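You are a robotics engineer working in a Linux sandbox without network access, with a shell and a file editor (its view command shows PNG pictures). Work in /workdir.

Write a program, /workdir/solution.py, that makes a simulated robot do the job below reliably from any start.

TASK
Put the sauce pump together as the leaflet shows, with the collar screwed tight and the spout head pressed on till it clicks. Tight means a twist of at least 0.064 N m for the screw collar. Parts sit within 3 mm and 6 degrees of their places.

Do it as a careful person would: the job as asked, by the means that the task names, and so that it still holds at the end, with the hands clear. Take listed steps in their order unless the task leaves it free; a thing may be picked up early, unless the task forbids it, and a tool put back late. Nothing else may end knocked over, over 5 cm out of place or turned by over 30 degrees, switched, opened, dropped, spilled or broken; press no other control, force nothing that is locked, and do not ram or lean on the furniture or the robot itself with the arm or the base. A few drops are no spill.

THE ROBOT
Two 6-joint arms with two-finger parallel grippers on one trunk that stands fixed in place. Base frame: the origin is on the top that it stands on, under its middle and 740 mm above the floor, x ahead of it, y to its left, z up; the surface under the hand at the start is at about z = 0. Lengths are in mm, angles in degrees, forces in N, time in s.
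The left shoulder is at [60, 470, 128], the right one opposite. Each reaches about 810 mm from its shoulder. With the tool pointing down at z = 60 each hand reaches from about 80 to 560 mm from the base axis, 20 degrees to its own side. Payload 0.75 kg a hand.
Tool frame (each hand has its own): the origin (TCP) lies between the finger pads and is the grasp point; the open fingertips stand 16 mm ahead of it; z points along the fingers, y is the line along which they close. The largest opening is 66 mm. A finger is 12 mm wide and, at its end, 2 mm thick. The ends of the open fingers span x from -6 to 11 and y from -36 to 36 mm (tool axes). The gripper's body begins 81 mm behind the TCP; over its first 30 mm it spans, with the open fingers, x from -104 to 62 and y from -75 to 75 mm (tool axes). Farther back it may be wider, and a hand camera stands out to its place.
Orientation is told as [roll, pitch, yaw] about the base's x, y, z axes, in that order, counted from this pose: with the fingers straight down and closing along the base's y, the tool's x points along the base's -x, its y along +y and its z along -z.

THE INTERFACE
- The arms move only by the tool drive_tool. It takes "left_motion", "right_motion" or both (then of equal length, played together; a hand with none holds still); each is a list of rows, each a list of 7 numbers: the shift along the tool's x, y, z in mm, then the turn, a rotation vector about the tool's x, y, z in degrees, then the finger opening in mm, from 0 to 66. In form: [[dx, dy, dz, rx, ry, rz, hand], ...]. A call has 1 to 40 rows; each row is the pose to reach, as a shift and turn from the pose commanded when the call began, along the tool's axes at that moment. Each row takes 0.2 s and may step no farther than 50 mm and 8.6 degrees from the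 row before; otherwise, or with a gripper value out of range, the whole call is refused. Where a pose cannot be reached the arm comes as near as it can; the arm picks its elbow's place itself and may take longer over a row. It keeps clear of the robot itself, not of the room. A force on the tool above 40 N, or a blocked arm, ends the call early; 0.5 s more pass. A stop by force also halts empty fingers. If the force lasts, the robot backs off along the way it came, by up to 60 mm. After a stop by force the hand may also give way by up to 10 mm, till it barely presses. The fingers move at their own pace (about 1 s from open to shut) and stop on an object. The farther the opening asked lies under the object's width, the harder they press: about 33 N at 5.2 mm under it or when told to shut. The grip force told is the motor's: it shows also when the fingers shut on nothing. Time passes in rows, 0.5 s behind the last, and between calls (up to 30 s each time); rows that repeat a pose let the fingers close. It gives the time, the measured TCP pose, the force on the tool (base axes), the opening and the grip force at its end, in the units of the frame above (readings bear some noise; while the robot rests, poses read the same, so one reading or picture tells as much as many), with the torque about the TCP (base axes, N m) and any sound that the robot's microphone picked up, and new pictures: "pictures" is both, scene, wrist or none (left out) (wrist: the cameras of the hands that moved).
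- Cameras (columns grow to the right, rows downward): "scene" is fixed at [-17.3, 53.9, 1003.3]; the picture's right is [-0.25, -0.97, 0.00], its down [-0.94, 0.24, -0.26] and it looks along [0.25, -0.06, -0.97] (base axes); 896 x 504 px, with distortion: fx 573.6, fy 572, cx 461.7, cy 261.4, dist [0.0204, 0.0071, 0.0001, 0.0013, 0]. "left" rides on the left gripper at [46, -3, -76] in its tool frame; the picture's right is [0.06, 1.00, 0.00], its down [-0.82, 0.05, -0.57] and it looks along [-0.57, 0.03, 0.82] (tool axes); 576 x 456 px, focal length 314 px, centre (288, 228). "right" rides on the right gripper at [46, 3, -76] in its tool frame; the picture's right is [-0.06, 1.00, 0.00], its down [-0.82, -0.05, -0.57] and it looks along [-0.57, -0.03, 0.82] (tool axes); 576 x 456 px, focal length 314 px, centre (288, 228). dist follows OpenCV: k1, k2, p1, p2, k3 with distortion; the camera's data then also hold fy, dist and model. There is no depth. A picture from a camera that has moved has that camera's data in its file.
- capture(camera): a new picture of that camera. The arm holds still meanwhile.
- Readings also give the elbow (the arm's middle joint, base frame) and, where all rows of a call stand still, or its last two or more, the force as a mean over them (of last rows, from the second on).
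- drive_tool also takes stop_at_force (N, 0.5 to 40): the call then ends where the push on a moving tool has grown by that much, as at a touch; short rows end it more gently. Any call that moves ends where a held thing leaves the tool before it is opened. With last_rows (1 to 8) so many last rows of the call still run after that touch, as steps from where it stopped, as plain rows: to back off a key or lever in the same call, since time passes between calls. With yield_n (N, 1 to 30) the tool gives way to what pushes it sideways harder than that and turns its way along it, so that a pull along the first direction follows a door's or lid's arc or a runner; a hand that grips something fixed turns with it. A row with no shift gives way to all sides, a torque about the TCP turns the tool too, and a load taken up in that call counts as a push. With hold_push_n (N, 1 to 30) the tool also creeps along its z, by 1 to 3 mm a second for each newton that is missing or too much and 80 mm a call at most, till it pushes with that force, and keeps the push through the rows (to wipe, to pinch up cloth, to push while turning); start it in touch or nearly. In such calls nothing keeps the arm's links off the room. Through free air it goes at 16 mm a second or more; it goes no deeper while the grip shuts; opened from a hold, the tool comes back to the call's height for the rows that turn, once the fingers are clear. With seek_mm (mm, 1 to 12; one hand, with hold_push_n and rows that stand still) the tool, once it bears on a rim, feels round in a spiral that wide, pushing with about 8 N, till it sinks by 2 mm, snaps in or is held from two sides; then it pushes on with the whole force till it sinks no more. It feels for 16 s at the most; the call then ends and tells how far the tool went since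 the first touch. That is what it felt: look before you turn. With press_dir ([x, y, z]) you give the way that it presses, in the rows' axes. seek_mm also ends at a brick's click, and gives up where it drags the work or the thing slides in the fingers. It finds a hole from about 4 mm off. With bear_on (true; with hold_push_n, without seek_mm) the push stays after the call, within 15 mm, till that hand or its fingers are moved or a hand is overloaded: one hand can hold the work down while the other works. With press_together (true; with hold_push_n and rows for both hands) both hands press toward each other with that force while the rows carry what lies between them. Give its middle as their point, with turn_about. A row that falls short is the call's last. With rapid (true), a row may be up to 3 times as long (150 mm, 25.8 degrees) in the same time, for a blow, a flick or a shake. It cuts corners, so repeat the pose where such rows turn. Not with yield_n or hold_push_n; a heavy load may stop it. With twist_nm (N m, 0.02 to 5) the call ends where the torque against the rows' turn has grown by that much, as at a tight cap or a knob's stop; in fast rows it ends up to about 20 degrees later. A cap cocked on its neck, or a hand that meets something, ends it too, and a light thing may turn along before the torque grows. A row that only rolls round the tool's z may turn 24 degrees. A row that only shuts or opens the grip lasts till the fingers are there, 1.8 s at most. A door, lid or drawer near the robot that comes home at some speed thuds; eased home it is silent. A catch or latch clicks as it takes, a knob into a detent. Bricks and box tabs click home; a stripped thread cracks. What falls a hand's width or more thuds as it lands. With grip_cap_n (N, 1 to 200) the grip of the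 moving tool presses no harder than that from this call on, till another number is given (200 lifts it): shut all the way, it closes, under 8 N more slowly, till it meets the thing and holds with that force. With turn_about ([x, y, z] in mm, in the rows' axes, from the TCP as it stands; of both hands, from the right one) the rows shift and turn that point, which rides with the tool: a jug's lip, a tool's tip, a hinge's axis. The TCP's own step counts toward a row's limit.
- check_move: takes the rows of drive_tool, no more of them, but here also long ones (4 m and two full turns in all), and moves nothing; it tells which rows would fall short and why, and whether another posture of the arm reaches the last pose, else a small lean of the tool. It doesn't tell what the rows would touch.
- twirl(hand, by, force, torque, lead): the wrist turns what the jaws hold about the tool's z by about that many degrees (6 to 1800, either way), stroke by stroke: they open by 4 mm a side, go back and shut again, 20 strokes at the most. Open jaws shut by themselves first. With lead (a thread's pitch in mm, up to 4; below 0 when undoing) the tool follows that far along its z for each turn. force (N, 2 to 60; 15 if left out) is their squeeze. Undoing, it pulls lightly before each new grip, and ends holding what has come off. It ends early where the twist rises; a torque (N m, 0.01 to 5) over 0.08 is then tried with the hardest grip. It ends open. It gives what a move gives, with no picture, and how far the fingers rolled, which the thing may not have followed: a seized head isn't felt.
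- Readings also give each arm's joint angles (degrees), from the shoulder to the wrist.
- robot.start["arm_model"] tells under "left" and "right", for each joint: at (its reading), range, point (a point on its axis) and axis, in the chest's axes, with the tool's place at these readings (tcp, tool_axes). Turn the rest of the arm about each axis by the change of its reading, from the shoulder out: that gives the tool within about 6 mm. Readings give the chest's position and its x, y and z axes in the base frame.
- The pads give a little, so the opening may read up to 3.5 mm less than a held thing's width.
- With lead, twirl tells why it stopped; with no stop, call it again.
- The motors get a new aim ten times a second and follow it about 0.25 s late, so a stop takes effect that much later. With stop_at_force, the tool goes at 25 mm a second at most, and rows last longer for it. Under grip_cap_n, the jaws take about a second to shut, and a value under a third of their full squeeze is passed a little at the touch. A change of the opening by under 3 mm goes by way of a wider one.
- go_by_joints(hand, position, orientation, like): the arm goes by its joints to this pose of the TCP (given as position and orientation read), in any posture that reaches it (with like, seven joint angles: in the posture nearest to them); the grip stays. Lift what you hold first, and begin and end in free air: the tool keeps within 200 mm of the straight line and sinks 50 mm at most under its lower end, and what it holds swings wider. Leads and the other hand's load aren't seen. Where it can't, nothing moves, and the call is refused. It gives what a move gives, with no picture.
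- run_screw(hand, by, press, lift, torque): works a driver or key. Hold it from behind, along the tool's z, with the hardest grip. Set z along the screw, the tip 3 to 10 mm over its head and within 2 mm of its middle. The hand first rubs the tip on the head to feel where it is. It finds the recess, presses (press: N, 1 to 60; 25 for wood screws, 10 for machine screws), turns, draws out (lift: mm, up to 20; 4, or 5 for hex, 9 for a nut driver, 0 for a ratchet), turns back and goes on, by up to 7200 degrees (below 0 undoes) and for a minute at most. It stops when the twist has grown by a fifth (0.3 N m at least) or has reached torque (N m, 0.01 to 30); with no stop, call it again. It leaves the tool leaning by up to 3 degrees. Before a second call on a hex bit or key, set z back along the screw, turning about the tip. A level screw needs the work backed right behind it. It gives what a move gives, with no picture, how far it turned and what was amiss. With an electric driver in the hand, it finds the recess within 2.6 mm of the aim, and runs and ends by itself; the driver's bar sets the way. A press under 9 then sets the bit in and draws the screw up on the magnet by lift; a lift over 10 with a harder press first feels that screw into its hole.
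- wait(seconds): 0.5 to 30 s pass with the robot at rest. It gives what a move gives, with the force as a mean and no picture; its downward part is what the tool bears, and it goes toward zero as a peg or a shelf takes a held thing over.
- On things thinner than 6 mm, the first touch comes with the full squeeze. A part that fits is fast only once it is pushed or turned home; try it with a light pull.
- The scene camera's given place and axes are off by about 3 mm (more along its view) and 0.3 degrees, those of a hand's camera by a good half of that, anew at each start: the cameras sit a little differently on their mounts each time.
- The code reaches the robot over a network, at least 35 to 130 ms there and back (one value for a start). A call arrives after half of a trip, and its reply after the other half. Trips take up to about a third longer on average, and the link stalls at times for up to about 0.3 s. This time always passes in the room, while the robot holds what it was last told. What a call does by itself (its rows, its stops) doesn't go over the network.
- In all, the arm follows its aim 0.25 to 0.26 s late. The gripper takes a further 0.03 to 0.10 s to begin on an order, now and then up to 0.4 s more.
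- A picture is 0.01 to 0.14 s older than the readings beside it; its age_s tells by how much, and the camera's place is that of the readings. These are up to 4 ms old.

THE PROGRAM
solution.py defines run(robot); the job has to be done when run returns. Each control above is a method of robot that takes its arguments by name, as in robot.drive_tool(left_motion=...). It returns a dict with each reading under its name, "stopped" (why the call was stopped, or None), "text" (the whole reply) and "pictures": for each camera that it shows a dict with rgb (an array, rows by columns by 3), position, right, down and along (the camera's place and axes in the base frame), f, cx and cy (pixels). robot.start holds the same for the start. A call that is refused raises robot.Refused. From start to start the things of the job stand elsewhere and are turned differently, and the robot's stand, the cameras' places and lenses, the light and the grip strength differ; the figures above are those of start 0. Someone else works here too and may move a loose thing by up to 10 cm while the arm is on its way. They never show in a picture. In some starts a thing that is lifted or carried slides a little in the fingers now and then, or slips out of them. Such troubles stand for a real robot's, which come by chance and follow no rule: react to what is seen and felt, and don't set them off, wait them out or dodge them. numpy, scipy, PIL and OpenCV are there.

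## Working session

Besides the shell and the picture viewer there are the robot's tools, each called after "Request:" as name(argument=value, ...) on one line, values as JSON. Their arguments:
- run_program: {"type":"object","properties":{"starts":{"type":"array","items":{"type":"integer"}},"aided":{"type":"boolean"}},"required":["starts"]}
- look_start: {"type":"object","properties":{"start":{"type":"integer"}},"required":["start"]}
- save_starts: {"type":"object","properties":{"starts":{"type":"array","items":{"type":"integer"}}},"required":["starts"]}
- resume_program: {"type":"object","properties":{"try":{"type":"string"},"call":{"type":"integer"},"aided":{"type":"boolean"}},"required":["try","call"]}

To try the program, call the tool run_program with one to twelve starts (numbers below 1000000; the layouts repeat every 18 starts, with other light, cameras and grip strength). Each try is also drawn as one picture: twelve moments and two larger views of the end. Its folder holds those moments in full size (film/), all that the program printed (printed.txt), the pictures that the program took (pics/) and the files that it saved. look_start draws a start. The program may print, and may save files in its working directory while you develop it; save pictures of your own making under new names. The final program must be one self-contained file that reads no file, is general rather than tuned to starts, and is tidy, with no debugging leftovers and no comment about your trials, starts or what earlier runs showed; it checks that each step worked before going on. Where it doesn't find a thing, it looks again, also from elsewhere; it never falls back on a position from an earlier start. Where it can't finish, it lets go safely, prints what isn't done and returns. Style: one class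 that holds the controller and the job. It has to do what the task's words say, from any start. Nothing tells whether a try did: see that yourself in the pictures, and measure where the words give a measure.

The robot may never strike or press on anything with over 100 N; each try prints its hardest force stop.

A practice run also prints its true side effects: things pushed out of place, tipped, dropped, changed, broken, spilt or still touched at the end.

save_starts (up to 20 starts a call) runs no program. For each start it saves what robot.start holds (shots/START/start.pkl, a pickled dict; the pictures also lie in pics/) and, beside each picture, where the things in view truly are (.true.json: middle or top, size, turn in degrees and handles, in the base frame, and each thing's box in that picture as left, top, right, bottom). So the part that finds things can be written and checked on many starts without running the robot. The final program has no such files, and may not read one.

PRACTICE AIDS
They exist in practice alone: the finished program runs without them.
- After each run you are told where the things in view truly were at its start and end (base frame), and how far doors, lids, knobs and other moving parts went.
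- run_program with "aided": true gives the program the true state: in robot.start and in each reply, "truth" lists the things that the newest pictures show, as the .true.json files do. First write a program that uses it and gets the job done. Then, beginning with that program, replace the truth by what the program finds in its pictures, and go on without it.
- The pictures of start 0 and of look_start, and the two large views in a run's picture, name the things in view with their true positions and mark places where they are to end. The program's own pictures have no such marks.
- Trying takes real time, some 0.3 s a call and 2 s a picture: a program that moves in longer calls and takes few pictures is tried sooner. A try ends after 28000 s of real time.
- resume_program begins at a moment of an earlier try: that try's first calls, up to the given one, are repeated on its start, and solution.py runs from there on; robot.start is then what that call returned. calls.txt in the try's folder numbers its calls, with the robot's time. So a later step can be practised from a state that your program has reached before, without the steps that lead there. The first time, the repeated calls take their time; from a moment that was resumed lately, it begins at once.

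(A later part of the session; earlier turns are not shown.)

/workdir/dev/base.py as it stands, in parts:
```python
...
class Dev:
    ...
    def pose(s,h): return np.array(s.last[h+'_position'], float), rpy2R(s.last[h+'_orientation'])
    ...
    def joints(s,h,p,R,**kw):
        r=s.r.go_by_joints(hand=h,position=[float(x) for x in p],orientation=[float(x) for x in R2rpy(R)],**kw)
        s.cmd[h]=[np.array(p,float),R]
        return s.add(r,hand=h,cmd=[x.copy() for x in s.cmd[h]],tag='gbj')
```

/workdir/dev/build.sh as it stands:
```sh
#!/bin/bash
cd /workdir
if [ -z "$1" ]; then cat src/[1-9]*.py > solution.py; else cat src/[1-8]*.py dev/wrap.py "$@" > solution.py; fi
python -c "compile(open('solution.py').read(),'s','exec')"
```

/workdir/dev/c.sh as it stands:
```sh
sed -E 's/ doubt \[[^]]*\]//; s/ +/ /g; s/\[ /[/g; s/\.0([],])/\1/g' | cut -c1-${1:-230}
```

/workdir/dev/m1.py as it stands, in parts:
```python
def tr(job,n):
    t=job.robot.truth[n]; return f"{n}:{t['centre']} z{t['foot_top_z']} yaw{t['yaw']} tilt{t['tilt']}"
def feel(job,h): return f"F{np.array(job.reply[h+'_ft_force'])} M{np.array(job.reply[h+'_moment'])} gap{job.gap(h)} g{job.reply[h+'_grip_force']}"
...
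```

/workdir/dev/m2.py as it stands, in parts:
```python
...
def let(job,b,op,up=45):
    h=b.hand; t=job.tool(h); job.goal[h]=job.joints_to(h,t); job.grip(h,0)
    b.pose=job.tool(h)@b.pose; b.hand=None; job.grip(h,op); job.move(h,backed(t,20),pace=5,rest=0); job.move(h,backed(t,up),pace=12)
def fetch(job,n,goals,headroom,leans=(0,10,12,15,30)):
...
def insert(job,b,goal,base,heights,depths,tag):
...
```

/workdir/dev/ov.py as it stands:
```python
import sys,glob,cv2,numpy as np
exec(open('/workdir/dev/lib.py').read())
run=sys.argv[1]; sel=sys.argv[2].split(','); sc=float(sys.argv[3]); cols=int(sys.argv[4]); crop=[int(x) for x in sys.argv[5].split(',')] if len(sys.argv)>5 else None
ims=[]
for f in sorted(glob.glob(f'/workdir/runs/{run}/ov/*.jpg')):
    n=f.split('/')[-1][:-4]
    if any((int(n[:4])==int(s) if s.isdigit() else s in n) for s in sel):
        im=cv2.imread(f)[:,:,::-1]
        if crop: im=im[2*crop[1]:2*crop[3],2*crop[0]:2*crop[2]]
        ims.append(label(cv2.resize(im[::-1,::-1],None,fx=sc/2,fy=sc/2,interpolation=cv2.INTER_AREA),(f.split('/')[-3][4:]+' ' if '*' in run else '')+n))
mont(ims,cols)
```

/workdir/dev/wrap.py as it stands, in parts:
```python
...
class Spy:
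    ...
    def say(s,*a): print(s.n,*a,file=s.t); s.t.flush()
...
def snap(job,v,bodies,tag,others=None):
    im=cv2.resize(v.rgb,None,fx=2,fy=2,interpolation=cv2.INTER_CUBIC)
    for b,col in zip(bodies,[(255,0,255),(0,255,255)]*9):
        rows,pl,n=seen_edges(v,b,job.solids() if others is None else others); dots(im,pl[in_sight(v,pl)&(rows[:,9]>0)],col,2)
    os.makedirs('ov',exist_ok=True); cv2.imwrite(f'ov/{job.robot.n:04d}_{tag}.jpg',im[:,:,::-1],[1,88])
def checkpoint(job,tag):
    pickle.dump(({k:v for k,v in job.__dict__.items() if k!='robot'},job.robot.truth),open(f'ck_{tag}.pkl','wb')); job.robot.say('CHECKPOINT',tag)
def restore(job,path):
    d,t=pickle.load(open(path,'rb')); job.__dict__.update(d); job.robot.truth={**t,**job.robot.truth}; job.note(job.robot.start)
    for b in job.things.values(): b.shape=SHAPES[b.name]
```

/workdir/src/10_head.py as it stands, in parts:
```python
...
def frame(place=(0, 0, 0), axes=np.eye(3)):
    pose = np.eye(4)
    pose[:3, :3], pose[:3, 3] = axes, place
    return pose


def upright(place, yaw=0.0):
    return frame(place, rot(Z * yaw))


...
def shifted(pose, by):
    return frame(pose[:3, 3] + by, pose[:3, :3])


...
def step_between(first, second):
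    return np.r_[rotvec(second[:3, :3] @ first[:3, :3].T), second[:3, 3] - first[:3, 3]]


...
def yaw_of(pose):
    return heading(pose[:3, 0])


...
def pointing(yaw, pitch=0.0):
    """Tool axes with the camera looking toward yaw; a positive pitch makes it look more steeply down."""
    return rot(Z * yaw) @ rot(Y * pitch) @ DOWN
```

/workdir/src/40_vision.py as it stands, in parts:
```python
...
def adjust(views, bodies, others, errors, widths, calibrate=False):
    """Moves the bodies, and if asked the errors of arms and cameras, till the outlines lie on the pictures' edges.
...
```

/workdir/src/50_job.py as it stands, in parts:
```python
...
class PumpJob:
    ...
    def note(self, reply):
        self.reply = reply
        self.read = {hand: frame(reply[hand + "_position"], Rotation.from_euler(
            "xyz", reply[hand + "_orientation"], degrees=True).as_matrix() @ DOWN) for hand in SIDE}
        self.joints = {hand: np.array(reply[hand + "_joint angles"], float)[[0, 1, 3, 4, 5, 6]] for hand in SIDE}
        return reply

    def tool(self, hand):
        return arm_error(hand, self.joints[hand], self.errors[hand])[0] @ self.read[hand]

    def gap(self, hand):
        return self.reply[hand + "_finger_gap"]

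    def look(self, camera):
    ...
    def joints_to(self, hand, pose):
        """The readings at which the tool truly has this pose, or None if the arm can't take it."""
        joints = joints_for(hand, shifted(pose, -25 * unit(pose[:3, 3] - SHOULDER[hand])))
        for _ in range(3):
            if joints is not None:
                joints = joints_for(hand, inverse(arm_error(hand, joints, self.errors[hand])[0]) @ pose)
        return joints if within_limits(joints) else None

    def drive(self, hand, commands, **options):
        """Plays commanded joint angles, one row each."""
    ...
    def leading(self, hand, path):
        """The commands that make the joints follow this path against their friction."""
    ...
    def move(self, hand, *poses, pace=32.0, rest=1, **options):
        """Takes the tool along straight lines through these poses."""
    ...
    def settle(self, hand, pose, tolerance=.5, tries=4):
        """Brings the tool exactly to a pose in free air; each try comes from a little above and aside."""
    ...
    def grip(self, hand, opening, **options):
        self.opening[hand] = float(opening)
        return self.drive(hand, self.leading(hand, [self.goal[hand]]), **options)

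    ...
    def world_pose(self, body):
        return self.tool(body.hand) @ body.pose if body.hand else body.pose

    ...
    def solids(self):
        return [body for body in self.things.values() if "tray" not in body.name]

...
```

```bash
cd /workdir; cat runs/014_start4/dev.txt | bash dev/c.sh 220 | tail -42; python dev/ov.py 014_start4 collar70,collar56,collar_end,turned 0.8 2
```

```text
7 collar:[290, 69, 9] z[0, 17] yaw-177.0 tilt0
11 shut [-0.01 0.13 -0.24 -1.49 0.53 -2.85] F[1.4 -2.2 6.4] M[0.12 0.07 0.02] gap40.0 g32.7
11 grip [1.22 -1.27 21.66]
14 held inhand collar [0.22 0.14 0.06 -0.25 1.32 0.23] match 0.58 seen 64 at [0.96 0.04 21.89] world [293.48 68.48 35.74] collar:[292, 70, 44] z[36, 53] yaw-176.0 tilt0
19 set inhand collar [-0.06 -0.32 -0.02 0.03 0.06 -0.27] match 0.53 seen 64 at [0.99 0.1 21.62] world [150.01 0.8 11.64] collar:[149, 2, 19] z[10, 28] yaw-180.0 tilt1
21 touch [0.05 0. 0.1 0.37 1.18 -0.93] F[0.5 -0.5 11. ] M[0.06 -0.09 0. ] gap40.0 g33.1
26 down_collar collar moved [-0.08 0.02 0. 0.17 0.12 0.8 ] match 0.67 seen 79 at [149.91 -1.09 0.8 ]
26 collar:[149, 0, 9] z[0, 17] yaw-180.0 tilt0
27 plan collar left cost 0.2 open 64 [78.43 32.94 82.57 0.23 66.37 6.57] t 0.2
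29 MOVED collar [149.91 -1.09 0.8 ] [200, 30, 9]
29 plan collar left cost 0.5 open 64 [71.65 30.03 87.9 0.14 64.03 0.93] t 0.3
32 hover_collar collar moved [0.01 0.01 0. 1.35 -1.52 0.9 ] match 0.65 seen 110 at [201.35 28.48 0.9 ]
34 near_collar collar moved [0.03 0.01 -0. -0.06 -0.19 0.17] match 0.65 seen 221 at [201.29 28.3 1.07]
34 collar:[200, 30, 9] z[0, 17] yaw-179.0 tilt0
37 shut [0.07 0.13 0.34 0.57 0.23 -1.72] F[-0.4 2. 4.6] M[-0.06 0.06 0.01] gap40.0 g32.4
37 grip [3.7 0.56 20.71]
40 held inhand collar [-0.11 0.52 0. -0.23 -0.14 -0.2 ] match 0.59 seen 91 at [3.47 0.42 20.51] world [199.82 28. 36.16] collar:[199, 29, 44] z[35, 52] yaw-180.0 tilt0
40 goal joints [49.51 10.76 91.94 0. 78.87 -7.05]
44 collar70 inhand collar [0.06 0.09 -0. -0.01 -0.01 0.1 ] match 0.58 seen 91 at [3.47 0.4 20.61] world [318.49 161.38 197.91] collar:[316, 162, 206] z[197, 214] yaw-165.0 tilt1
44 base plunger [0. 0. 0. 0. 0. 0.] match 0.00 seen 0 [319.38 161.31 88. ] [0.3 0.3 2. 3. 3. 1. ] plunger:[317, 162, 131] z[88, 174] yaw45.0 tilt0
46 collar56 inhand collar [0.07 0.03 -0. 0.08 -0.05 -0.1 ] match 0.57 seen 91 at [3.54 0.36 20.52] world [318.8 161.75 184.62] collar:[316, 163, 192] z[183, 201] yaw-165.0 tilt1
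46 base plunger [0. 0. 0. 0. 0. 0.] match 0.00 seen 0 [319.38 161.31 88. ] [0.3 0.3 2. 3. 3. 1. ] plunger:[317, 162, 131] z[88, 174] yaw45.0 tilt0
50 settled [0.05 -0.05 0.14 0.45 0.33 0.31]
51 lower 44 [0.13 -0. 0.15 0.42 0.47 -0.6 ] F[-0.1 -1.2 2.4] M[0.15 0.07 0.01] gap40.0 g32.3 collar:[316, 162, 180] z[171, 189] yaw-165.0 tilt1
52 lower 30 [0.22 0.05 0.17 -0.24 1. -2.2 ] F[0.3 -0.8 3.3] M[0.14 0.07 0.03] gap40.0 g32.8 collar:[316, 162, 168] z[159, 177] yaw-165.0 tilt1
53 lower 15 [0.22 0.04 -0.02 0.32 0.26 -2.01] F[0.3 -0.1 3. ] M[0.12 0.1 -0.04] gap40.0 g32.3 collar:[316, 163, 153] z[144, 162] yaw-165.0 tilt1
54 lower 5 [0.14 -0.01 -0.11 -0.03 0.88 -1.79] F[-0.1 -1.4 2.5] M[0.18 0.07 0.02] gap40.0 g32.7 collar:[316, 162, 142] z[133, 152] yaw-165.0 tilt1
55 lower 2 [0.14 -0.02 -0.11 -0.2 1. -1.59] F[0.7 0.4 3. ] M[0.14 0.05 0.01] gap40.0 g32.6 collar:[316, 162, 139] z[130, 148] yaw-165.0 tilt1
56 lower 0 [0.14 -0.02 -0.11 -0.11 0.7 -1.37] F[1.7 -1.1 3.7] M[0.16 0.08 -0.01] gap40.0 g32.6 collar:[317, 162, 137] z[128, 146] yaw-165.0 tilt1
57 lower -3 [0.14 -0.02 -0.1 0.02 0.71 -0.58] F[0.2 -1.3 3.8] M[0.16 0.07 -0.04] gap40.0 g31.9 collar:[316, 163, 133] z[124, 143] yaw-165.0 tilt1
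58 lower -6 [0.14 -0.01 -0.1 0.02 0.73 -1.7 ] F[0.2 -0.5 3. ] M[0.15 0.08 0. ] gap40.0 g32.3 collar:[316, 163, 132] z[122, 141] yaw-165.0 tilt1
59 plunger:[317, 162, 131] z[88, 174] yaw45.0 tilt0
59 CHECKPOINT collar_on
60 turn 20 [0.27 -0.29 -0.41 -0.05 0.09 -0.22] F[-0.2 1.1 0.6] M[-0.01 -0.03 0.03] gap40.0 g33.1 collar:[317, 163, 130] z[121, 139] yaw175.0 tilt1 5] yaw-180.0 tilt0
61 turn 40 [0.04 -0.41 -0.51 0.56 -1. 0.36] F[0.5 -0.8 -0.2] M[-0.08 -0.12 -0.01] gap40.0 g32.6 collar:[317, 164, 129] z[120, 138] yaw156.0 tilt1 5] yaw-180.0 tilt0
62 turn 60 [-0.06 -0.57 -0.4 1.09 -1.28 0.55] F[-1.3 0.3 0.5] M[0.01 -0.04 -0.01] gap40.0 g32.6 collar:[316, 164, 129] z[120, 138] yaw135.0 tilt1 5] yaw-180.0 tilt0
63 turn 80 [0.16 -0.32 -0.4 0.35 0.01 -1.24] F[-4.1 4.3 -1.5] M[0. -0.1 0.01] gap40.0 g32.5 collar:[318, 163, 130] z[121, 139] yaw115.0 tilt1 5] yaw-180.0 tilt0
64 turn 100 [0.1 -0.46 -0.39 0.41 0.46 -1.65] F[-6. 5.5 -1.1] M[-0.04 -0.11 -0.01] gap40.0 g32.6 collar:[318, 162, 131] z[121, 140] yaw95.0 tilt1 5] yaw-180.0 tilt0
65 turn 120 [-0.2 -0.17 -0.18 0.58 -0.04 -1.87] F[-6.3 5.4 -0.9] M[-0.16 0. 0.09] gap40.0 g32.9 collar:[318, 163, 131] z[121, 140] yaw75.0 tilt1 5] yaw-180.0 tilt0
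66 turn 140 [-0.07 -0.18 -0.19 0.16 0.04 -2.04] F[-4. 3.4 -1.5] M[-0.17 -0.04 0.03] gap40.0 g32.5 collar:[318, 162, 131] z[121, 140] yaw55.0 tilt1 5] yaw-180.0 tilt0
67 turn 160 [-0.11 -0.09 -0.4 0.21 0.34 -1.77] F[-2.3 2.3 1.1] M[0.14 0.16 0.05] gap40.0 g32.6 collar:[318, 161, 130] z[121, 139] yaw35.0 tilt1 5] yaw-180.0 tilt0
68 CHECKPOINT turned
```

View /workdir/view/a.png

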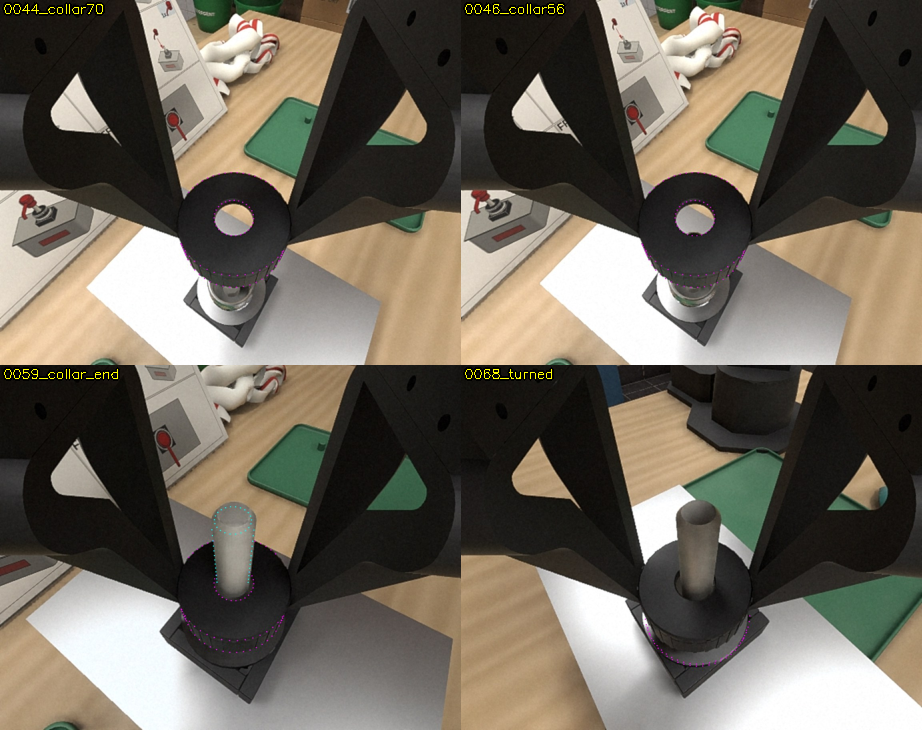

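```bash
cd /workdir; tail -12 runs/014_start4/calls.txt; cat > dev/x5.py <<'E'
@safe
def run(job):
    restore(job,'/workdir/runs/014_start4/ck_turned.pkl'); T=job.things; say=job.robot.say; h='left'
    base,b=T['barrel'],T['collar']
    say('joints',job.joints[h],'collar',job.world_pose(b)[:3,3])
    c=job.world_pose(b)[:3,3]; b.pose=job.world_pose(b); b.hand=None
    job.grip(h,56); v=job.look(h); say('opened',tr(job,'collar')); snap(job,v,[b],'opened')
    t=job.tool(h); yaw=yaw_of(t)+180
    g=frame([*c[:2],c[2]+19],pointing(yaw+160)); job.move(h,shifted(t,Z*3)); job.settle(h,g,.4); say('joints',job.joints[h])
    checkpoint(job,'ready')
    for k in range(8):
        z0=job.tool(h)[:3,3]
        r=job.note(job.robot.twirl(hand=h,by=180,force=10,torque=.08,lead=3)); 
        job.command[h]=job.read[h]; job.opening[h]=job.gap(h)
        say('twirl',k,job.tool(h)[:3,3],job.joints[h][5],feel(job,h),r['stopped'],{k:v for k,v in r.items() if not k.startswith(('left','right','chest','text','truth','pictures'))})
        v=job.look(h); snap(job,v,[],'tw'); say(tr(job,'collar'),tr(job,'jar'),tr(job,'plunger'))
E
dev/build.sh dev/m1.py dev/m2.py dev/x5.py
```

```text
265 500.4 s drive_tool
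266 501.7 s drive_tool
267 502.6 s drive_tool
268 504.4 s drive_tool
269 506.0 s drive_tool
270 507.7 s drive_tool
271 509.3 s drive_tool
272 511.0 s drive_tool
273 512.7 s drive_tool
274 514.3 s drive_tool
275 516.0 s drive_tool
276 516.8 s drive_tool
```

Request:
resume_program(try="014_start4", call=276, aided=true)

```text
start 4: the program ran to its end; ended at 703 s after 22 calls; force stops 0; side effects: none; picture: runs/015_start4/film.png
truly, at the start (base frame, mm): sauce jar middle [315.0, 164.0, 43.0], turned -180.0 degrees; pump lid middle [269.0, 340.0, 19.0], turned 2.0 degrees; pump barrel middle [385.0, 40.0, 51.0], turned -68.0 degrees; valve ball middle [441.0, 11.0, 8.0], turned 176.0 degrees; pump spring middle [70.0, -73.0, 18.0], turned -112.0 degrees; plunger middle [485.0, -207.0, 43.0], turned -73.0 degrees; screw collar middle [290.0, 69.0, 9.0], turned -177.0 degrees; spout head middle [86.0, -227.0, 17.0], turned -5.0 degrees; green parts tray middle [300.0, -120.0, 8.0], turned -90.0 degrees; green lid tray middle [269.0, 340.0, 5.0], turned -88.0 degrees; sauce pump leaflet middle [600.0, 100.0, 133.0], turned -90.0 degrees; glass cloth middle [578.0, -256.0, 27.0], its own corners [[540.0, -300.0, 1.0], [548.0, -385.0, 6.0], [612.0, -285.0, 1.0], [522.0, -140.0, 11.0]], 17% lying open; teal t-shirt middle [381.0, 583.0, 44.0], its own corners (two of the hem, then the upper outer ends) [[288.0, 575.0, 3.0], [392.0, 601.0, 2.0], [301.0, 454.0, 12.0], [313.0, 642.0, 1.0]], the middle of its top edge [492.0, 551.0, 5.0], 12% lying open
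truly, at the end (base frame, mm): sauce jar middle [318.0, 161.0, 43.0], turned 178.0 degrees; pump lid middle [318.0, 161.0, 92.0], turned -2.0 degrees; pump barrel middle [318.0, 161.0, 75.0], turned -3.0 degrees; valve ball middle [197.0, 223.0, 8.0], turned -124.0 degrees; plunger middle [319.0, 162.0, 131.0], turned 43.0 degrees; screw collar middle [318.0, 161.0, 122.0], turned 34.0 degrees; spout head middle [86.0, -227.0, 17.0], turned -5.0 degrees; green lid tray middle [269.0, 340.0, 5.0], turned -88.0 degrees; sauce pump leaflet middle [600.0, 100.0, 133.0], turned -90.0 degrees; green parts tray middle [300.0, -120.0, 8.0], turned -90.0 degrees; detergent capsule middle [121.0, -722.0, 296.0], turned 180.0 degrees; box of nitrile gloves middle [480.0, -800.0, 241.0], turned 90.0 degrees; glass cloth middle [578.0, -256.0, 27.0], its own corners [[540.0, -300.0, 1.0], [548.0, -385.0, 6.0], [612.0, -285.0, 1.0], [522.0, -140.0, 11.0]], 17% lying open; teal t-shirt middle [381.0, 583.0, 44.0], its own corners (two of the hem, then the upper outer ends) [[288.0, 575.0, 3.0], [392.0, 601.0, 2.0], [301.0, 454.0, 12.0], [313.0, 642.0, 1.0]], the middle of its top edge [492.0, 551.0, 5.0], 12% lying open; detergent capsule middle [-33.0, -722.0, 296.0], turned -179.0 degrees
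```

```bash
cd /workdir; cat runs/015_start4/dev.txt | bash dev/c.sh 420; python dev/ov.py 015_start4 opened,tw 0.5 3
```

```text
0 joints [49.4 11. 92.4 0.4 79.7 -167.3] collar [318.78 160.29 122.58]
2 opened collar:[317, 162, 128] z[119, 136] yaw37.0 tilt0
6 joints [49.6 10.9 92.7 0. 78.6 -7. ]
6 CHECKPOINT ready
7 >> twirl fingers rolled: 180.0 | strokes: 3
7 twirl 0 [319.38 159.64 144.28] -6.1 F[-1. 1.5 1. ] M[-0.06 -0.05 0. ] gap66.0 g0.1 None {'stopped': None, 'time_s': 562.8, 'fingers rolled': 180, 'strokes': 3}
8 collar:[317, 162, 126] z[118, 135] yaw-138.0 tilt0 jar:[315, 164, 43] z[0, 85] yaw-180.0 tilt0 plunger:[317, 163, 131] z[88, 174] yaw45.0 tilt0
9 >> twirl fingers rolled: 180.0 | strokes: 3
9 twirl 1 [319.22 160.47 142.94] -6.2 F[-2.3 2.8 -1. ] M[0. -0.06 0.01] gap65.6 g0.1 None {'stopped': None, 'time_s': 588.8, 'fingers rolled': 180, 'strokes': 3}
10 collar:[317, 162, 125] z[116, 133] yaw43.0 tilt0 jar:[315, 164, 43] z[0, 85] yaw-180.0 tilt0 plunger:[317, 162, 131] z[88, 174] yaw45.0 tilt0
11 >> twirl fingers rolled: 180.0 | strokes: 3
11 twirl 2 [319.6 160.25 142.22] -5.7 F[-0.4 0.4 0. ] M[0.05 0. 0. ] gap61.6 g0.1 None {'stopped': None, 'time_s': 610.7, 'fingers rolled': 180, 'strokes': 3}
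12 collar:[317, 162, 123] z[115, 132] yaw-136.0 tilt0 jar:[315, 164, 43] z[0, 85] yaw-180.0 tilt0 plunger:[317, 163, 131] z[88, 174] yaw45.0 tilt0
13 >> twirl fingers rolled: 179.0 | strokes: 3
13 twirl 3 [319.11 160.88 140.91] 24.8 F[-1.1 1.5 -0.7] M[-0.09 -0.13 0.02] gap62.4 g0.1 None {'stopped': None, 'time_s': 640, 'fingers rolled': 179, 'strokes': 3}
14 collar:[316, 162, 122] z[113, 130] yaw48.0 tilt0 jar:[315, 163, 43] z[0, 85] yaw-180.0 tilt0 plunger:[317, 163, 131] z[88, 174] yaw43.0 tilt0
15 >> twirl fingers rolled: 6.0 | strokes: 2 | stopped: the twist at the wrist rose to the torque asked for
15 twirl 4 [319.23 160.89 141. ] 10.9 F[-0.6 1.4 -0.6] M[-0.06 -0.13 -0.03] gap61.6 g0.0 the twist at the wrist rose to the torque asked for {'stopped': 'the twist at the wrist rose to the torque asked for', 'time_s': 655.5, 'fingers rolled': 6, 'strokes': 2}
16 collar:[316, 163, 122] z[113, 130] yaw35.0 tilt0 jar:[315, 163, 43] z[0, 85] yaw-180.0 tilt0 plunger:[316, 164, 131] z[88, 174] yaw44.0 tilt0
17 >> twirl fingers rolled: 0.0 | strokes: 2 | stopped: the twist at the wrist rose to the torque asked for
17 twirl 5 [318.53 161.67 141.34] 3.4 F[-1. 1. -0.9] M[-0.09 -0.12 -0.02] gap61.2 g0.1 the twist at the wrist rose to the torque asked for {'stopped': 'the twist at the wrist rose to the torque asked for', 'time_s': 670.8, 'fingers rolled': 0, 'strokes': 2}
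18 collar:[317, 163, 122] z[113, 130] yaw34.0 tilt0 jar:[316, 163, 43] z[0, 85] yaw180.0 tilt0 plunger:[317, 163, 131] z[88, 174] yaw43.0 tilt0
19 >> twirl fingers rolled: 5.0 | strokes: 2 | stopped: the twist at the wrist rose to the torque asked for
19 twirl 6 [318.42 162.56 141.72] -3.8 F[-1.6 0.7 -0.2] M[-0.05 -0.13 -0.03] gap62.4 g0.1 the twist at the wrist rose to the torque asked for {'stopped': 'the twist at the wrist rose to the torque asked for', 'time_s': 686, 'fingers rolled': 5, 'strokes': 2}
20 collar:[318, 161, 122] z[113, 130] yaw34.0 tilt0 jar:[318, 162, 43] z[0, 85] yaw179.0 tilt0 plunger:[318, 162, 131] z[88, 174] yaw43.0 tilt0
21 >> twirl fingers rolled: 6.0 | strokes: 2 | stopped: the twist at the wrist rose to the torque asked for
21 twirl 7 [319.06 163.67 142.37] -14.5 F[-1.3 2.2 -0.4] M[-0.09 -0.15 -0.04] gap63.2 g0.0 the twist at the wrist rose to the torque asked for {'stopped': 'the twist at the wrist rose to the torque asked for', 'time_s': 701.7, 'fingers rolled': 6, 'strokes': 2}
22 collar:[318, 161, 122] z[113, 130] yaw34.0 tilt0 jar:[318, 161, 43] z[0, 85] yaw178.0 tilt0 plunger:[319, 162, 131] z[88, 174] yaw43.0 tilt0
```

View /workdir/view/a.png

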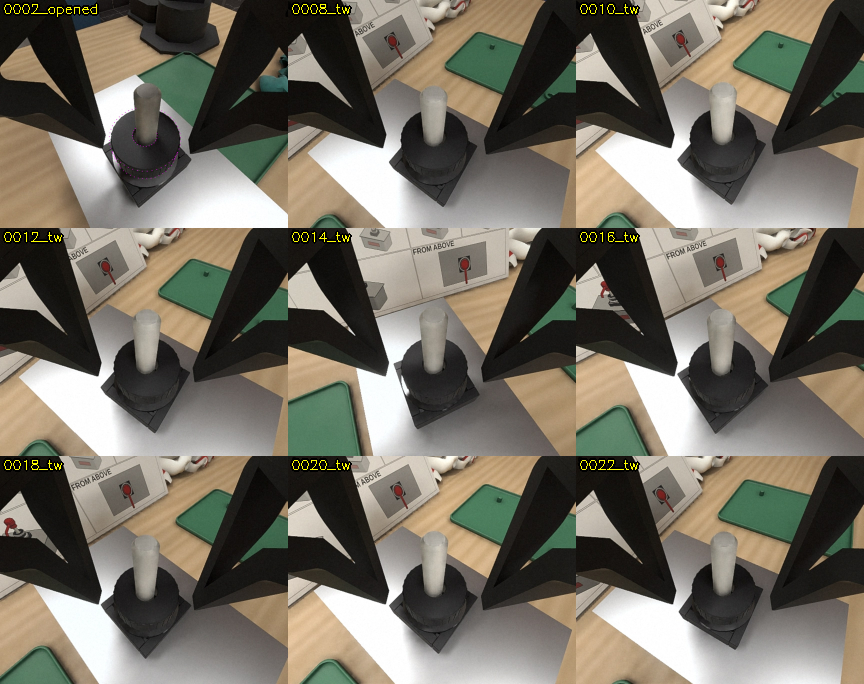

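```bash
cd /workdir; cat > dev/x6.py <<'E'
@safe
def run(job):
    restore(job,'/workdir/runs/015_start4/ck_ready.pkl'); T=job.things; say=job.robot.say; h='left'
    job.command[h]=job.read[h]; job.goal[h]=job.joints[h]; job.opening[h]=56.
    g=frame([319.3,161.,134+2.],pointing(yaw_of(job.tool(h))+180+60)); job.move(h,shifted(g,Z*3)); job.settle(h,g,.4)
    job.grip(h,0,grip_cap_n=15); say(feel(job,h),tr(job,'collar'))
    q=job.goal[h].copy()
    for a in list(range(20,161,20))+list(range(163,215,3)):
        p=q.copy(); p[5]-=a
        job.drive(h,job.leading(h,list(np.linspace(job.goal[h],p,4))[1:]+[p]*3)); m=job.reply[h+'_moment'][2]; j=job.joints[h][5]
        job.look(h); say(a,'lag %.2f'%(j-p[5]),'Mz',m,job.reply[h+'_moment'][2],job.reply[h+'_ft_force'],tr(job,'collar'),tr(job,'barrel')[-18:],tr(job,'jar'))
    job.grip(h,56); job.look(h); say(tr(job,'collar'),tr(job,'jar'))
E
dev/build.sh dev/m1.py dev/m2.py dev/x6.py; sed -n 280,300p runs/015_start4/calls.txt
```

```text
280 527.4 s drive_tool
281 529.6 s drive_tool
282 531.9 s drive_tool
283 562.8 s twirl
284 563.7 s drive_tool
285 588.8 s twirl
286 589.6 s drive_tool
287 610.7 s twirl
288 611.5 s drive_tool
289 640.0 s twirl
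290 640.9 s drive_tool
291 655.5 s twirl
292 656.4 s drive_tool
293 670.8 s twirl
294 671.7 s drive_tool
295 686.0 s twirl
296 686.9 s drive_tool
297 701.7 s twirl
298 702.5 s drive_tool
```

Request:
resume_program(try="015_start4", call=288, aided=true)

```text
start 4: the program ran to its end; ended at 694 s after 58 calls; force stops 0; side effects: none; picture: runs/016_start4/film.png
truly, at the start (base frame, mm): sauce jar middle [315.0, 164.0, 43.0], turned -180.0 degrees; pump lid middle [269.0, 340.0, 19.0], turned 2.0 degrees; pump barrel middle [385.0, 40.0, 51.0], turned -68.0 degrees; valve ball middle [441.0, 11.0, 8.0], turned 176.0 degrees; pump spring middle [70.0, -73.0, 18.0], turned -112.0 degrees; plunger middle [485.0, -207.0, 43.0], turned -73.0 degrees; screw collar middle [290.0, 69.0, 9.0], turned -177.0 degrees; spout head middle [86.0, -227.0, 17.0], turned -5.0 degrees; green parts tray middle [300.0, -120.0, 8.0], turned -90.0 degrees; green lid tray middle [269.0, 340.0, 5.0], turned -88.0 degrees; sauce pump leaflet middle [600.0, 100.0, 133.0], turned -90.0 degrees; glass cloth middle [578.0, -256.0, 27.0], its own corners [[540.0, -300.0, 1.0], [548.0, -385.0, 6.0], [612.0, -285.0, 1.0], [522.0, -140.0, 11.0]], 17% lying open; teal t-shirt middle [381.0, 583.0, 44.0], its own corners (two of the hem, then the upper outer ends) [[288.0, 575.0, 3.0], [392.0, 601.0, 2.0], [301.0, 454.0, 12.0], [313.0, 642.0, 1.0]], the middle of its top edge [492.0, 551.0, 5.0], 12% lying open
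truly, at the end (base frame, mm): sauce jar middle [314.0, 166.0, 43.0], turned 178.0 degrees; pump lid middle [314.0, 166.0, 92.0], turned -2.0 degrees; pump barrel middle [314.0, 166.0, 75.0], turned -6.0 degrees; valve ball middle [197.0, 223.0, 8.0], turned -124.0 degrees; plunger middle [314.0, 166.0, 131.0], turned 40.0 degrees; screw collar middle [314.0, 166.0, 122.0], turned 31.0 degrees; spout head middle [86.0, -227.0, 17.0], turned -5.0 degrees; green lid tray middle [269.0, 340.0, 5.0], turned -88.0 degrees; sauce pump leaflet middle [600.0, 100.0, 133.0], turned -90.0 degrees; green parts tray middle [300.0, -120.0, 8.0], turned -90.0 degrees; detergent capsule middle [121.0, -722.0, 296.0], turned 180.0 degrees; box of nitrile gloves middle [480.0, -800.0, 241.0], turned 90.0 degrees; glass cloth middle [578.0, -256.0, 27.0], its own corners [[540.0, -300.0, 1.0], [548.0, -385.0, 6.0], [612.0, -285.0, 1.0], [522.0, -140.0, 11.0]], 17% lying open; teal t-shirt middle [381.0, 583.0, 44.0], its own corners (two of the hem, then the upper outer ends) [[288.0, 575.0, 3.0], [392.0, 601.0, 2.0], [301.0, 454.0, 12.0], [313.0, 642.0, 1.0]], the middle of its top edge [492.0, 551.0, 5.0], 12% lying open; detergent capsule middle [-33.0, -722.0, 296.0], turned -179.0 degrees
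```

```bash
cd /workdir; cat runs/016_start4/dev.txt | bash dev/c.sh 220
```

```text
4 F[-0.3 0. 4.8] M[-0.01 -0.02 -0.01] gap40.0 g12.5 collar:[317, 162, 123] z[115, 132] yaw-136.0 tilt0
6 20 lag 0.05 Mz 0.0 0.05 [0, -0.5, 4.2] collar:[317, 162, 123] z[115, 132] yaw-156.0 tilt0 6] yaw-1.0 tilt0 jar:[315, 164, 43] z[0, 85] yaw-180.0 tilt0
8 40 lag 0.25 Mz 0.05 0.05 [0.6, -0.2, 4.4] collar:[317, 162, 123] z[115, 132] yaw-176.0 tilt0 6] yaw-2.0 tilt0 jar:[315, 164, 43] z[0, 85] yaw-180.0 tilt0
10 60 lag 0.25 Mz 0.03 0.0 [-0.4, 0.7, 3.3] collar:[317, 163, 123] z[114, 131] yaw164.0 tilt0 6] yaw-2.0 tilt0 jar:[315, 164, 43] z[0, 85] yaw-180.0 tilt0
12 80 lag 0.15 Mz 0.06 0.06 [-0.4, -0.8, 4] collar:[316, 163, 123] z[114, 131] yaw144.0 tilt0 6] yaw-2.0 tilt0 jar:[315, 164, 43] z[0, 85] yaw-180.0 tilt0
14 100 lag 0.25 Mz 0.01 0.05 [0, -0.3, 4.1] collar:[316, 163, 123] z[114, 131] yaw124.0 tilt0 6] yaw-3.0 tilt0 jar:[315, 164, 43] z[0, 85] yaw-180.0 tilt0
16 120 lag 0.25 Mz 0.03 0.02 [-0.1, 0.6, 1.9] collar:[316, 163, 122] z[114, 131] yaw104.0 tilt0 6] yaw-3.0 tilt0 jar:[315, 164, 43] z[0, 85] yaw-180.0 tilt0
18 140 lag 0.55 Mz 0.04 0.06 [-2.1, 2.8, 0.1] collar:[316, 163, 122] z[114, 131] yaw84.0 tilt0 6] yaw-3.0 tilt0 jar:[315, 164, 43] z[0, 85] yaw-180.0 tilt0
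20 160 lag 0.15 Mz 0.04 0.07 [-3.9, 2.6, -0.4] collar:[317, 163, 122] z[114, 131] yaw64.0 tilt0 6] yaw-3.0 tilt0 jar:[315, 164, 43] z[0, 85] yaw-180.0 tilt0
22 163 lag 0.25 Mz -0.01 0.04 [1.2, -2.4, 6.6] collar:[317, 162, 122] z[113, 131] yaw61.0 tilt0 6] yaw-3.0 tilt0 jar:[315, 164, 43] z[0, 85] yaw-180.0 tilt0
24 166 lag 0.45 Mz 0.04 0.06 [-0.2, 0.7, 1.4] collar:[317, 162, 122] z[113, 131] yaw58.0 tilt0 6] yaw-3.0 tilt0 jar:[315, 164, 43] z[0, 85] yaw-180.0 tilt0
26 169 lag 0.55 Mz 0.06 0.09 [-3.3, 3.1, -0.2] collar:[316, 162, 122] z[113, 131] yaw55.0 tilt0 6] yaw-3.0 tilt0 jar:[315, 164, 43] z[0, 85] yaw-180.0 tilt0
28 172 lag 0.65 Mz 0.07 0.06 [-0.1, -0.2, 4.3] collar:[316, 162, 122] z[113, 131] yaw52.0 tilt0 6] yaw-3.0 tilt0 jar:[315, 164, 43] z[0, 85] yaw-180.0 tilt0
30 175 lag 0.55 Mz 0.1 0.11 [1.9, -2.8, 6.5] collar:[316, 162, 122] z[113, 130] yaw49.0 tilt0 6] yaw-3.0 tilt0 jar:[315, 164, 43] z[0, 85] yaw-180.0 tilt0
32 178 lag 0.65 Mz 0.15 0.09 [-2.9, 2.5, -0.5] collar:[316, 162, 122] z[113, 131] yaw47.0 tilt0 6] yaw-3.0 tilt0 jar:[315, 164, 43] z[0, 85] yaw-180.0 tilt0
34 181 lag 0.95 Mz 0.06 0.13 [-0.4, 0.3, 4.7] collar:[316, 162, 122] z[113, 130] yaw44.0 tilt0 6] yaw-3.0 tilt0 jar:[315, 163, 43] z[0, 85] yaw-180.0 tilt0
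36 184 lag 0.85 Mz 0.14 0.13 [-0.1, -0.5, 5.4] collar:[316, 162, 122] z[113, 130] yaw41.0 tilt0 6] yaw-3.0 tilt0 jar:[315, 163, 43] z[0, 85] yaw-180.0 tilt0
38 187 lag 1.15 Mz 0.15 0.11 [-2.8, 3.2, -0.1] collar:[316, 162, 122] z[113, 130] yaw38.0 tilt0 6] yaw-3.0 tilt0 jar:[315, 163, 43] z[0, 85] yaw-180.0 tilt0
40 190 lag 0.65 Mz 0.13 0.11 [-0.7, -0.9, 4.8] collar:[316, 162, 122] z[113, 130] yaw35.0 tilt0 6] yaw-3.0 tilt0 jar:[315, 163, 43] z[0, 85] yaw-180.0 tilt0
42 193 lag 1.55 Mz 0.3 0.27 [0.5, -0.7, 4.5] collar:[317, 162, 122] z[113, 130] yaw33.0 tilt0 6] yaw-3.0 tilt0 jar:[315, 163, 43] z[0, 85] yaw-180.0 tilt0
44 196 lag 2.65 Mz 0.37 0.38 [0.1, -2, 4.2] collar:[316, 163, 122] z[113, 130] yaw33.0 tilt0 6] yaw-3.0 tilt0 jar:[316, 163, 43] z[0, 85] yaw-180.0 tilt0
46 199 lag 3.15 Mz 0.42 0.46 [0.4, -2.1, 4.1] collar:[316, 163, 122] z[113, 130] yaw32.0 tilt0 6] yaw-4.0 tilt0 jar:[316, 163, 43] z[0, 85] yaw-180.0 tilt0
48 202 lag 3.05 Mz 0.5 0.49 [-3.5, 2.3, -0.4] collar:[316, 164, 122] z[113, 130] yaw32.0 tilt0 6] yaw-4.0 tilt0 jar:[315, 164, 43] z[0, 85] yaw180.0 tilt0
50 205 lag 2.45 Mz 0.45 0.45 [-2.4, 2.3, 0.3] collar:[315, 164, 122] z[113, 130] yaw32.0 tilt0 6] yaw-5.0 tilt0 jar:[315, 164, 43] z[0, 85] yaw179.0 tilt0
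52 208 lag 2.55 Mz 0.47 0.43 [-0.1, -1, 1.8] collar:[315, 165, 122] z[113, 130] yaw32.0 tilt0 6] yaw-5.0 tilt0 jar:[315, 165, 43] z[0, 85] yaw179.0 tilt0
54 211 lag 1.55 Mz 0.23 0.21 [-2.3, 2.1, 1.6] collar:[314, 165, 122] z[113, 130] yaw31.0 tilt0 6] yaw-5.0 tilt0 jar:[314, 165, 43] z[0, 85] yaw179.0 tilt0
56 214 lag 1.75 Mz 0.29 0.26 [1.2, -1.2, 1.4] collar:[314, 166, 122] z[113, 130] yaw31.0 tilt0 6] yaw-6.0 tilt0 jar:[314, 166, 43] z[0, 85] yaw178.0 tilt0
58 collar:[314, 166, 122] z[113, 130] yaw31.0 tilt0 jar:[314, 166, 43] z[0, 85] yaw178.0 tilt0
```

```bash
cd /workdir; cat > dev/x7.py <<'E'
@safe
def run(job):
    restore(job,'/workdir/runs/015_start4/ck_ready.pkl'); T=job.things; say=job.robot.say; h='left'
    job.command[h]=job.read[h]; job.goal[h]=job.joints[h]; job.opening[h]=60.
    job.move(h,shifted(job.tool(h),Z*70)); T['collar'].pose=shifted(T['barrel'].pose,Z*89); job.built+=['collar']; job.loose.discard('collar')
    global inhand
    def inhand(job,h,b,v,tag):
        b.guess=b.pose; b.spread=np.array([.3,.5,2,.7,.3,2.]); old=b.pose
        adjust([v],[b],job.solids(),job.errors,(3,2,1.5,1,1))
        job.robot.say(tag,'inhand',b.name,step_between(old,b.pose),'match %.2f seen %.0f'%(b.match,b.seen),'at',b.pose[:3,3],'world',job.world_pose(b)[:3,3],yaw_of(job.world_pose(b)),tr(job,b.name))
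    b=T['head']; base=T['barrel']
    goals=lambda:[(upright(base.pose[:3,3]+Z*140,yaw_of(T['jar'].pose)-90),0)]
    P=fetch(job,'head',goals,30); say('goal joints',job.joints_to(h,P.goal@P.grasp)); checkpoint(job,'head_held')
    g=insert(job,b,P.goal,T['plunger'],(35,20),(12,8,4,0,-4,-8,-12,-16,-20,-24,-28,-32,-36,-40),'head'); checkpoint(job,'head_on')
    let(job,b,56,30); v=job.look(h); snap(job,v,[],'headfree'); say(tr(job,'head'),tr(job,'plunger'),tr(job,'jar'))
E
dev/build.sh dev/m1.py dev/m2.py dev/x7.py
```

```text
(no output)
```

Request:
resume_program(try="015_start4", call=292, aided=true)

```text
start 4: the program ran to its end; ended at 769 s after 64 calls; force stops 3, the hardest at 42 N; side effects: none; picture: runs/017_start4/film.png
truly, at the start (base frame, mm): sauce jar middle [315.0, 164.0, 43.0], turned -180.0 degrees; pump lid middle [269.0, 340.0, 19.0], turned 2.0 degrees; pump barrel middle [385.0, 40.0, 51.0], turned -68.0 degrees; valve ball middle [441.0, 11.0, 8.0], turned 176.0 degrees; pump spring middle [70.0, -73.0, 18.0], turned -112.0 degrees; plunger middle [485.0, -207.0, 43.0], turned -73.0 degrees; screw collar middle [290.0, 69.0, 9.0], turned -177.0 degrees; spout head middle [86.0, -227.0, 17.0], turned -5.0 degrees; green parts tray middle [300.0, -120.0, 8.0], turned -90.0 degrees; green lid tray middle [269.0, 340.0, 5.0], turned -88.0 degrees; sauce pump leaflet middle [600.0, 100.0, 133.0], turned -90.0 degrees; glass cloth middle [578.0, -256.0, 27.0], its own corners [[540.0, -300.0, 1.0], [548.0, -385.0, 6.0], [612.0, -285.0, 1.0], [522.0, -140.0, 11.0]], 17% lying open; teal t-shirt middle [381.0, 583.0, 44.0], its own corners (two of the hem, then the upper outer ends) [[288.0, 575.0, 3.0], [392.0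, 601.0, 2.0], [301.0, 454.0, 12.0], [313.0, 642.0, 1.0]], the middle of its top edge [492.0, 551.0, 5.0], 12% lying open
truly, at the end (base frame, mm): sauce jar middle [316.0, 163.0, 43.0], turned -180.0 degrees; pump lid middle [316.0, 163.0, 92.0], turned 0.0 degrees; pump barrel middle [317.0, 163.0, 75.0], turned -1.0 degrees; valve ball middle [197.0, 223.0, 8.0], turned -124.0 degrees; plunger middle [317.0, 164.0, 131.0], turned 44.0 degrees; screw collar middle [317.0, 163.0, 122.0], turned 36.0 degrees; spout head middle [318.0, 193.0, 180.0], turned -179.0 degrees; green lid tray middle [269.0, 340.0, 5.0], turned -88.0 degrees; sauce pump leaflet middle [600.0, 100.0, 133.0], turned -90.0 degrees; detergent capsule middle [121.0, -722.0, 296.0], turned 180.0 degrees; green parts tray middle [300.0, -120.0, 8.0], turned -90.0 degrees; box of nitrile gloves middle [480.0, -800.0, 241.0], turned 90.0 degrees; glass cloth middle [578.0, -256.0, 27.0], its own corners [[540.0, -300.0, 1.0], [548.0, -385.0, 6.0], [612.0, -285.0, 1.0], [522.0, -140.0, 11.0]], 17% lying open; detergent capsule middle [-33.0, -722.0, 296.0], turned -179.0 degrees
```

```bash
cd /workdir; cat runs/017_start4/dev.txt | bash dev/c.sh 240; python dev/ov.py 017_start4 head35,head20,head_end,headfree 0.8 2
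```

```text
2 spots [(array([150., 0., 0.]), 0)]
2 plan head right cost 0.5 open 55.7 [84.53 -1.96 133.08 -1.33 49.08 -0.22] t 0.2
5 hover_head head moved [-0. 0. -0.09 1.76 0.12 -0.85] match 0.65 seen 101 at [90.16 -199.48 -0.85]
8 near_head head moved [0. -0. -0.08 -0.14 0.09 -0.35] match 0.64 seen 203 at [90.02 -199.4 -1.2 ]
8 head:[86, -227, 17] z[0, 33] yaw-5.0 tilt0
11 shut [-0.09 0.21 0.25 -0.52 -0.08 -0.88] F[1.2 3. 7.9] M[-0.38 0.04 0.02] gap32.4 g33.3
11 grip [3.79 0.61 32.87]
14 held inhand head [-0.16 0.23 0.27 0.66 -0.46 -0.34] match 0.59 seen 69 at [4.44 0.15 32.53] world [91.16 -199.18 37.46] -95.47335443792653 head:[87, -226, 54] z[37, 71] yaw-5.0 tilt1
17 set inhand head [-0.03 0.11 0.15 0.06 -0.04 0.06] match 0.59 seen 69 at [4.51 0.11 32.58] world [150.29 -0.37 15.02] -60.24296409472376 head:[162, -24, 31] z[15, 48] yaw30.0 tilt0
19 touch [0.22 -0.01 0.3 -0.32 -0.32 -0.07] F[0.8 1.3 9.9] M[-0.37 -0.01 -0.02] gap32.4 g32.8
24 down_head head moved [-0.08 -0.01 0.05 -0.11 0.16 -0.28] match 0.64 seen 100 at [150.18 0.36 -0.28]
24 head:[162, -23, 17] z[0, 33] yaw30.0 tilt0
25 plan head left cost 0.8 open 55.7 [78.6 31.64 82.37 0.2 67.88 -23.4 ] t 0.1
28 hover_head head moved [-0. 0. 0.13 -0.87 -1.21 1.27] match 0.62 seen 116 at [149.31 -0.85 0.99]
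31 near_head head moved [0.01 0.01 -0.01 -0.14 -0.03 0.53] match 0.63 seen 235 at [149.17 -0.88 1.52]
31 head:[162, -23, 17] z[0, 33] yaw30.0 tilt0
34 shut [-0.03 0.03 -0.02 -0.19 -0.15 -0.18] F[-0.1 -0.7 4.6] M[0.06 0.02 0.03] gap32.4 g32.8
34 grip [3.39 -0.15 32.18]
37 held inhand head [0.16 0.34 0.47 -0.02 0.34 -0.15] match 0.56 seen 65 at [3.37 0.18 32.04] world [149.17 -0.2 34.36] -60.563092316384086 head:[162, -23, 49] z[32, 66] yaw30.0 tilt1
37 goal joints [48.94 9.05 84.45 0.02 88.46 97.32]
37 CHECKPOINT head_held
41 head35 inhand head [0.01 0.09 -0.02 0.05 0.04 -0.2 ] match 0.55 seen 65 at [3.42 0.22 31.84] world [319.67 161.65 200.7 ] 90.35487978172 head:[317, 189, 216] z[199, 233] yaw-179.0 tilt0
41 base plunger [-0.13 -0.01 -0. -1.57 1.23 0.56] match 0.56 seen 24 [317.81 162.54 88.56] [0.28 0.27 2. 0.61 0.63 0.95] plunger:[316, 164, 131] z[88, 174] yaw44.0 tilt0
43 head20 inhand head [-0. 0.05 0.66 0.04 -0.01 -0.01] match 0.53 seen 66 at [3.46 0.21 31.83] world [317.87 162.49 186.49] 89.47986363915186 head:[316, 190, 201] z[185, 218] yaw-180.0 tilt0
43 base plunger [0.14 -0.01 0. -1.08 -1.21 -0.56] match 0.59 seen 12 [316.74 161.34 88. ] [0.29 0.29 2. 0.74 0.77 1. ] plunger:[316, 164, 131] z[88, 174] yaw44.0 tilt0
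44 settled [0.11 0.04 0.08 -0.01 0.27 -0.5 ]
45 lower 12 [0.04 -0.04 0.09 -0.08 0.51 -0.71] F[0.7 -0.7 1.8] M[0.16 0.08 -0.04] gap32.4 g33.5 head:[314, 189, 194] z[177, 211] yaw-179.0 tilt0
46 lower 8 [0.25 0.05 0.09 -0.37 0.92 -1.43] F[1.1 -1.1 7.7] M[0.2 0.07 -0.04] gap32.4 g33.2 head:[315, 188, 190] z[174, 207] yaw-179.0 tilt0
47 lower 4 [0.71 0.43 0.1 -1.17 1.7 -5.49] F[3. -2.9 14.7] M[0.17 0.11 -0.04] gap32.4 g32.9 head:[316, 187, 190] z[173, 207] yaw-179.0 tilt1
48 lower 0 [1.05 0.81 0.1 -1.17 1.79 -9.45] F[2. -3.1 17.5] M[0.21 0.11 -0.01] gap32.4 g32.9 head:[316, 187, 190] z[173, 207] yaw-179.0 tilt1
49 lower -4 [1.45 1.13 0.11 -1.26 1.91 -13.54] F[2.3 -0.9 21. ] M[0.24 0.13 -0.01] gap32.4 g33.3 head:[316, 187, 190] z[172, 208] yaw-179.0 tilt2
50 lower -8 [1.78 1.37 0.21 -1.57 2.2 -17.39] F[0.7 -1.3 26.6] M[0.28 0.16 0. ] gap32.4 g32.9 head:[316, 186, 190] z[172, 208] yaw-179.0 tilt2
51 lower -12 [2.33 1.69 0.32 -0.53 3.81 -20.58] F[0.8 -2.7 29.7] M[0.31 0.18 0.01] gap32.4 g32.9 head:[315, 185, 191] z[172, 210] yaw-179.0 tilt5
52 lower -16 [1.88 1.15 0.62 1.83 4.77 -14.88] F[-1. -0.9 22.2] M[0.1 0.11 0. ] gap32.8 g33.1 head:[312, 184, 188] z[158, 217] yaw-179.0 tilt18
53 lower -20 [2.22 1.39 0.62 1.53 5.26 -18.85] F[0.4 -1.4 29.7] M[0.13 0.25 -0.02] gap32.8 g33.7 head:[313, 184, 187] z[158, 216] yaw-179.0 tilt18
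54 lower -24 [2.56 1.62 0.52 1.57 5.76 -22.7 ] F[-1.1 -0.5 31.9] M[0.15 0.27 0.01] gap32.8 g33.5 head:[313, 184, 187] z[158, 216] yaw-179.0 tilt18
55 lower -28 [2.89 1.86 0.42 1.36 6.26 -26.26] F[-1.2 0.2 36.9] M[0.17 0.31 -0.02] gap32.8 g33.4 head:[313, 183, 186] z[158, 215] yaw-179.0 tilt18
56 >> drive_tool stops so far: 1, the hardest at 42 N | stopped in row 2 (left hand): the force on the tool passed its limit at 42 N (the readings are from after the stop); the commanded pose is now the measured one
56 lower -32 [3.25 1.81 0.41 2.36 6.26 -30.4 ] F[-2.6 1.3 1.2] M[-0.17 -0.06 -0.01] gap32.8 g33.4 head:[312, 183, 186] z[158, 215] yaw-179.0 tilt18
57 >> drive_tool stops so far: 2, the hardest at 42 N | stopped in row 10 (left hand): the force on the tool passed its limit at 42 N (the readings are from after the stop); the commanded pose is now the measured one
57 lower -36 [3.66 2.13 0.31 1.98 7.04 -33.85] F[-3. 3.4 1.4] M[-0.23 -0.06 0.03] gap32.8 g33.3 head:[312, 182, 186] z[158, 215] yaw-178.0 tilt17
58 >> drive_tool stops so far: 3, the hardest at 42 N | stopped in row 10 (left hand): the force on the tool passed its limit at 42 N (the readings are from after the stop); the commanded pose is now the measured one
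58 lower -40 [3.99 2.36 0.41 1.29 7.03 -37.21] F[-2.3 2.2 2.6] M[-0.19 -0.01 -0.02] gap32.8 g33.0 head:[313, 182, 186] z[158, 214] yaw-179.0 tilt16
59 >> drive_tool stops so far: 3, the hardest at 42 N
59 plunger:[317, 161, 132] z[87, 176] yaw44.0 tilt4
59 CHECKPOINT head_on
60 >> drive_tool stops so far: 3, the hardest at 42 N
61 >> drive_tool stops so far: 3, the hardest at 42 N
62 >> drive_tool stops so far: 3, the hardest at 42 N
63 >> drive_tool stops so far: 3, the hardest at 42 N
64 >> drive_tool stops so far: 3, the hardest at 42 N
64 head:[318, 193, 180] z[161, 199] yaw-179.0 tilt3 plunger:[317, 164, 131] z[87, 175] yaw44.0 tilt3 jar:[316, 163, 43] z[0, 85] yaw-180.0 tilt0
```

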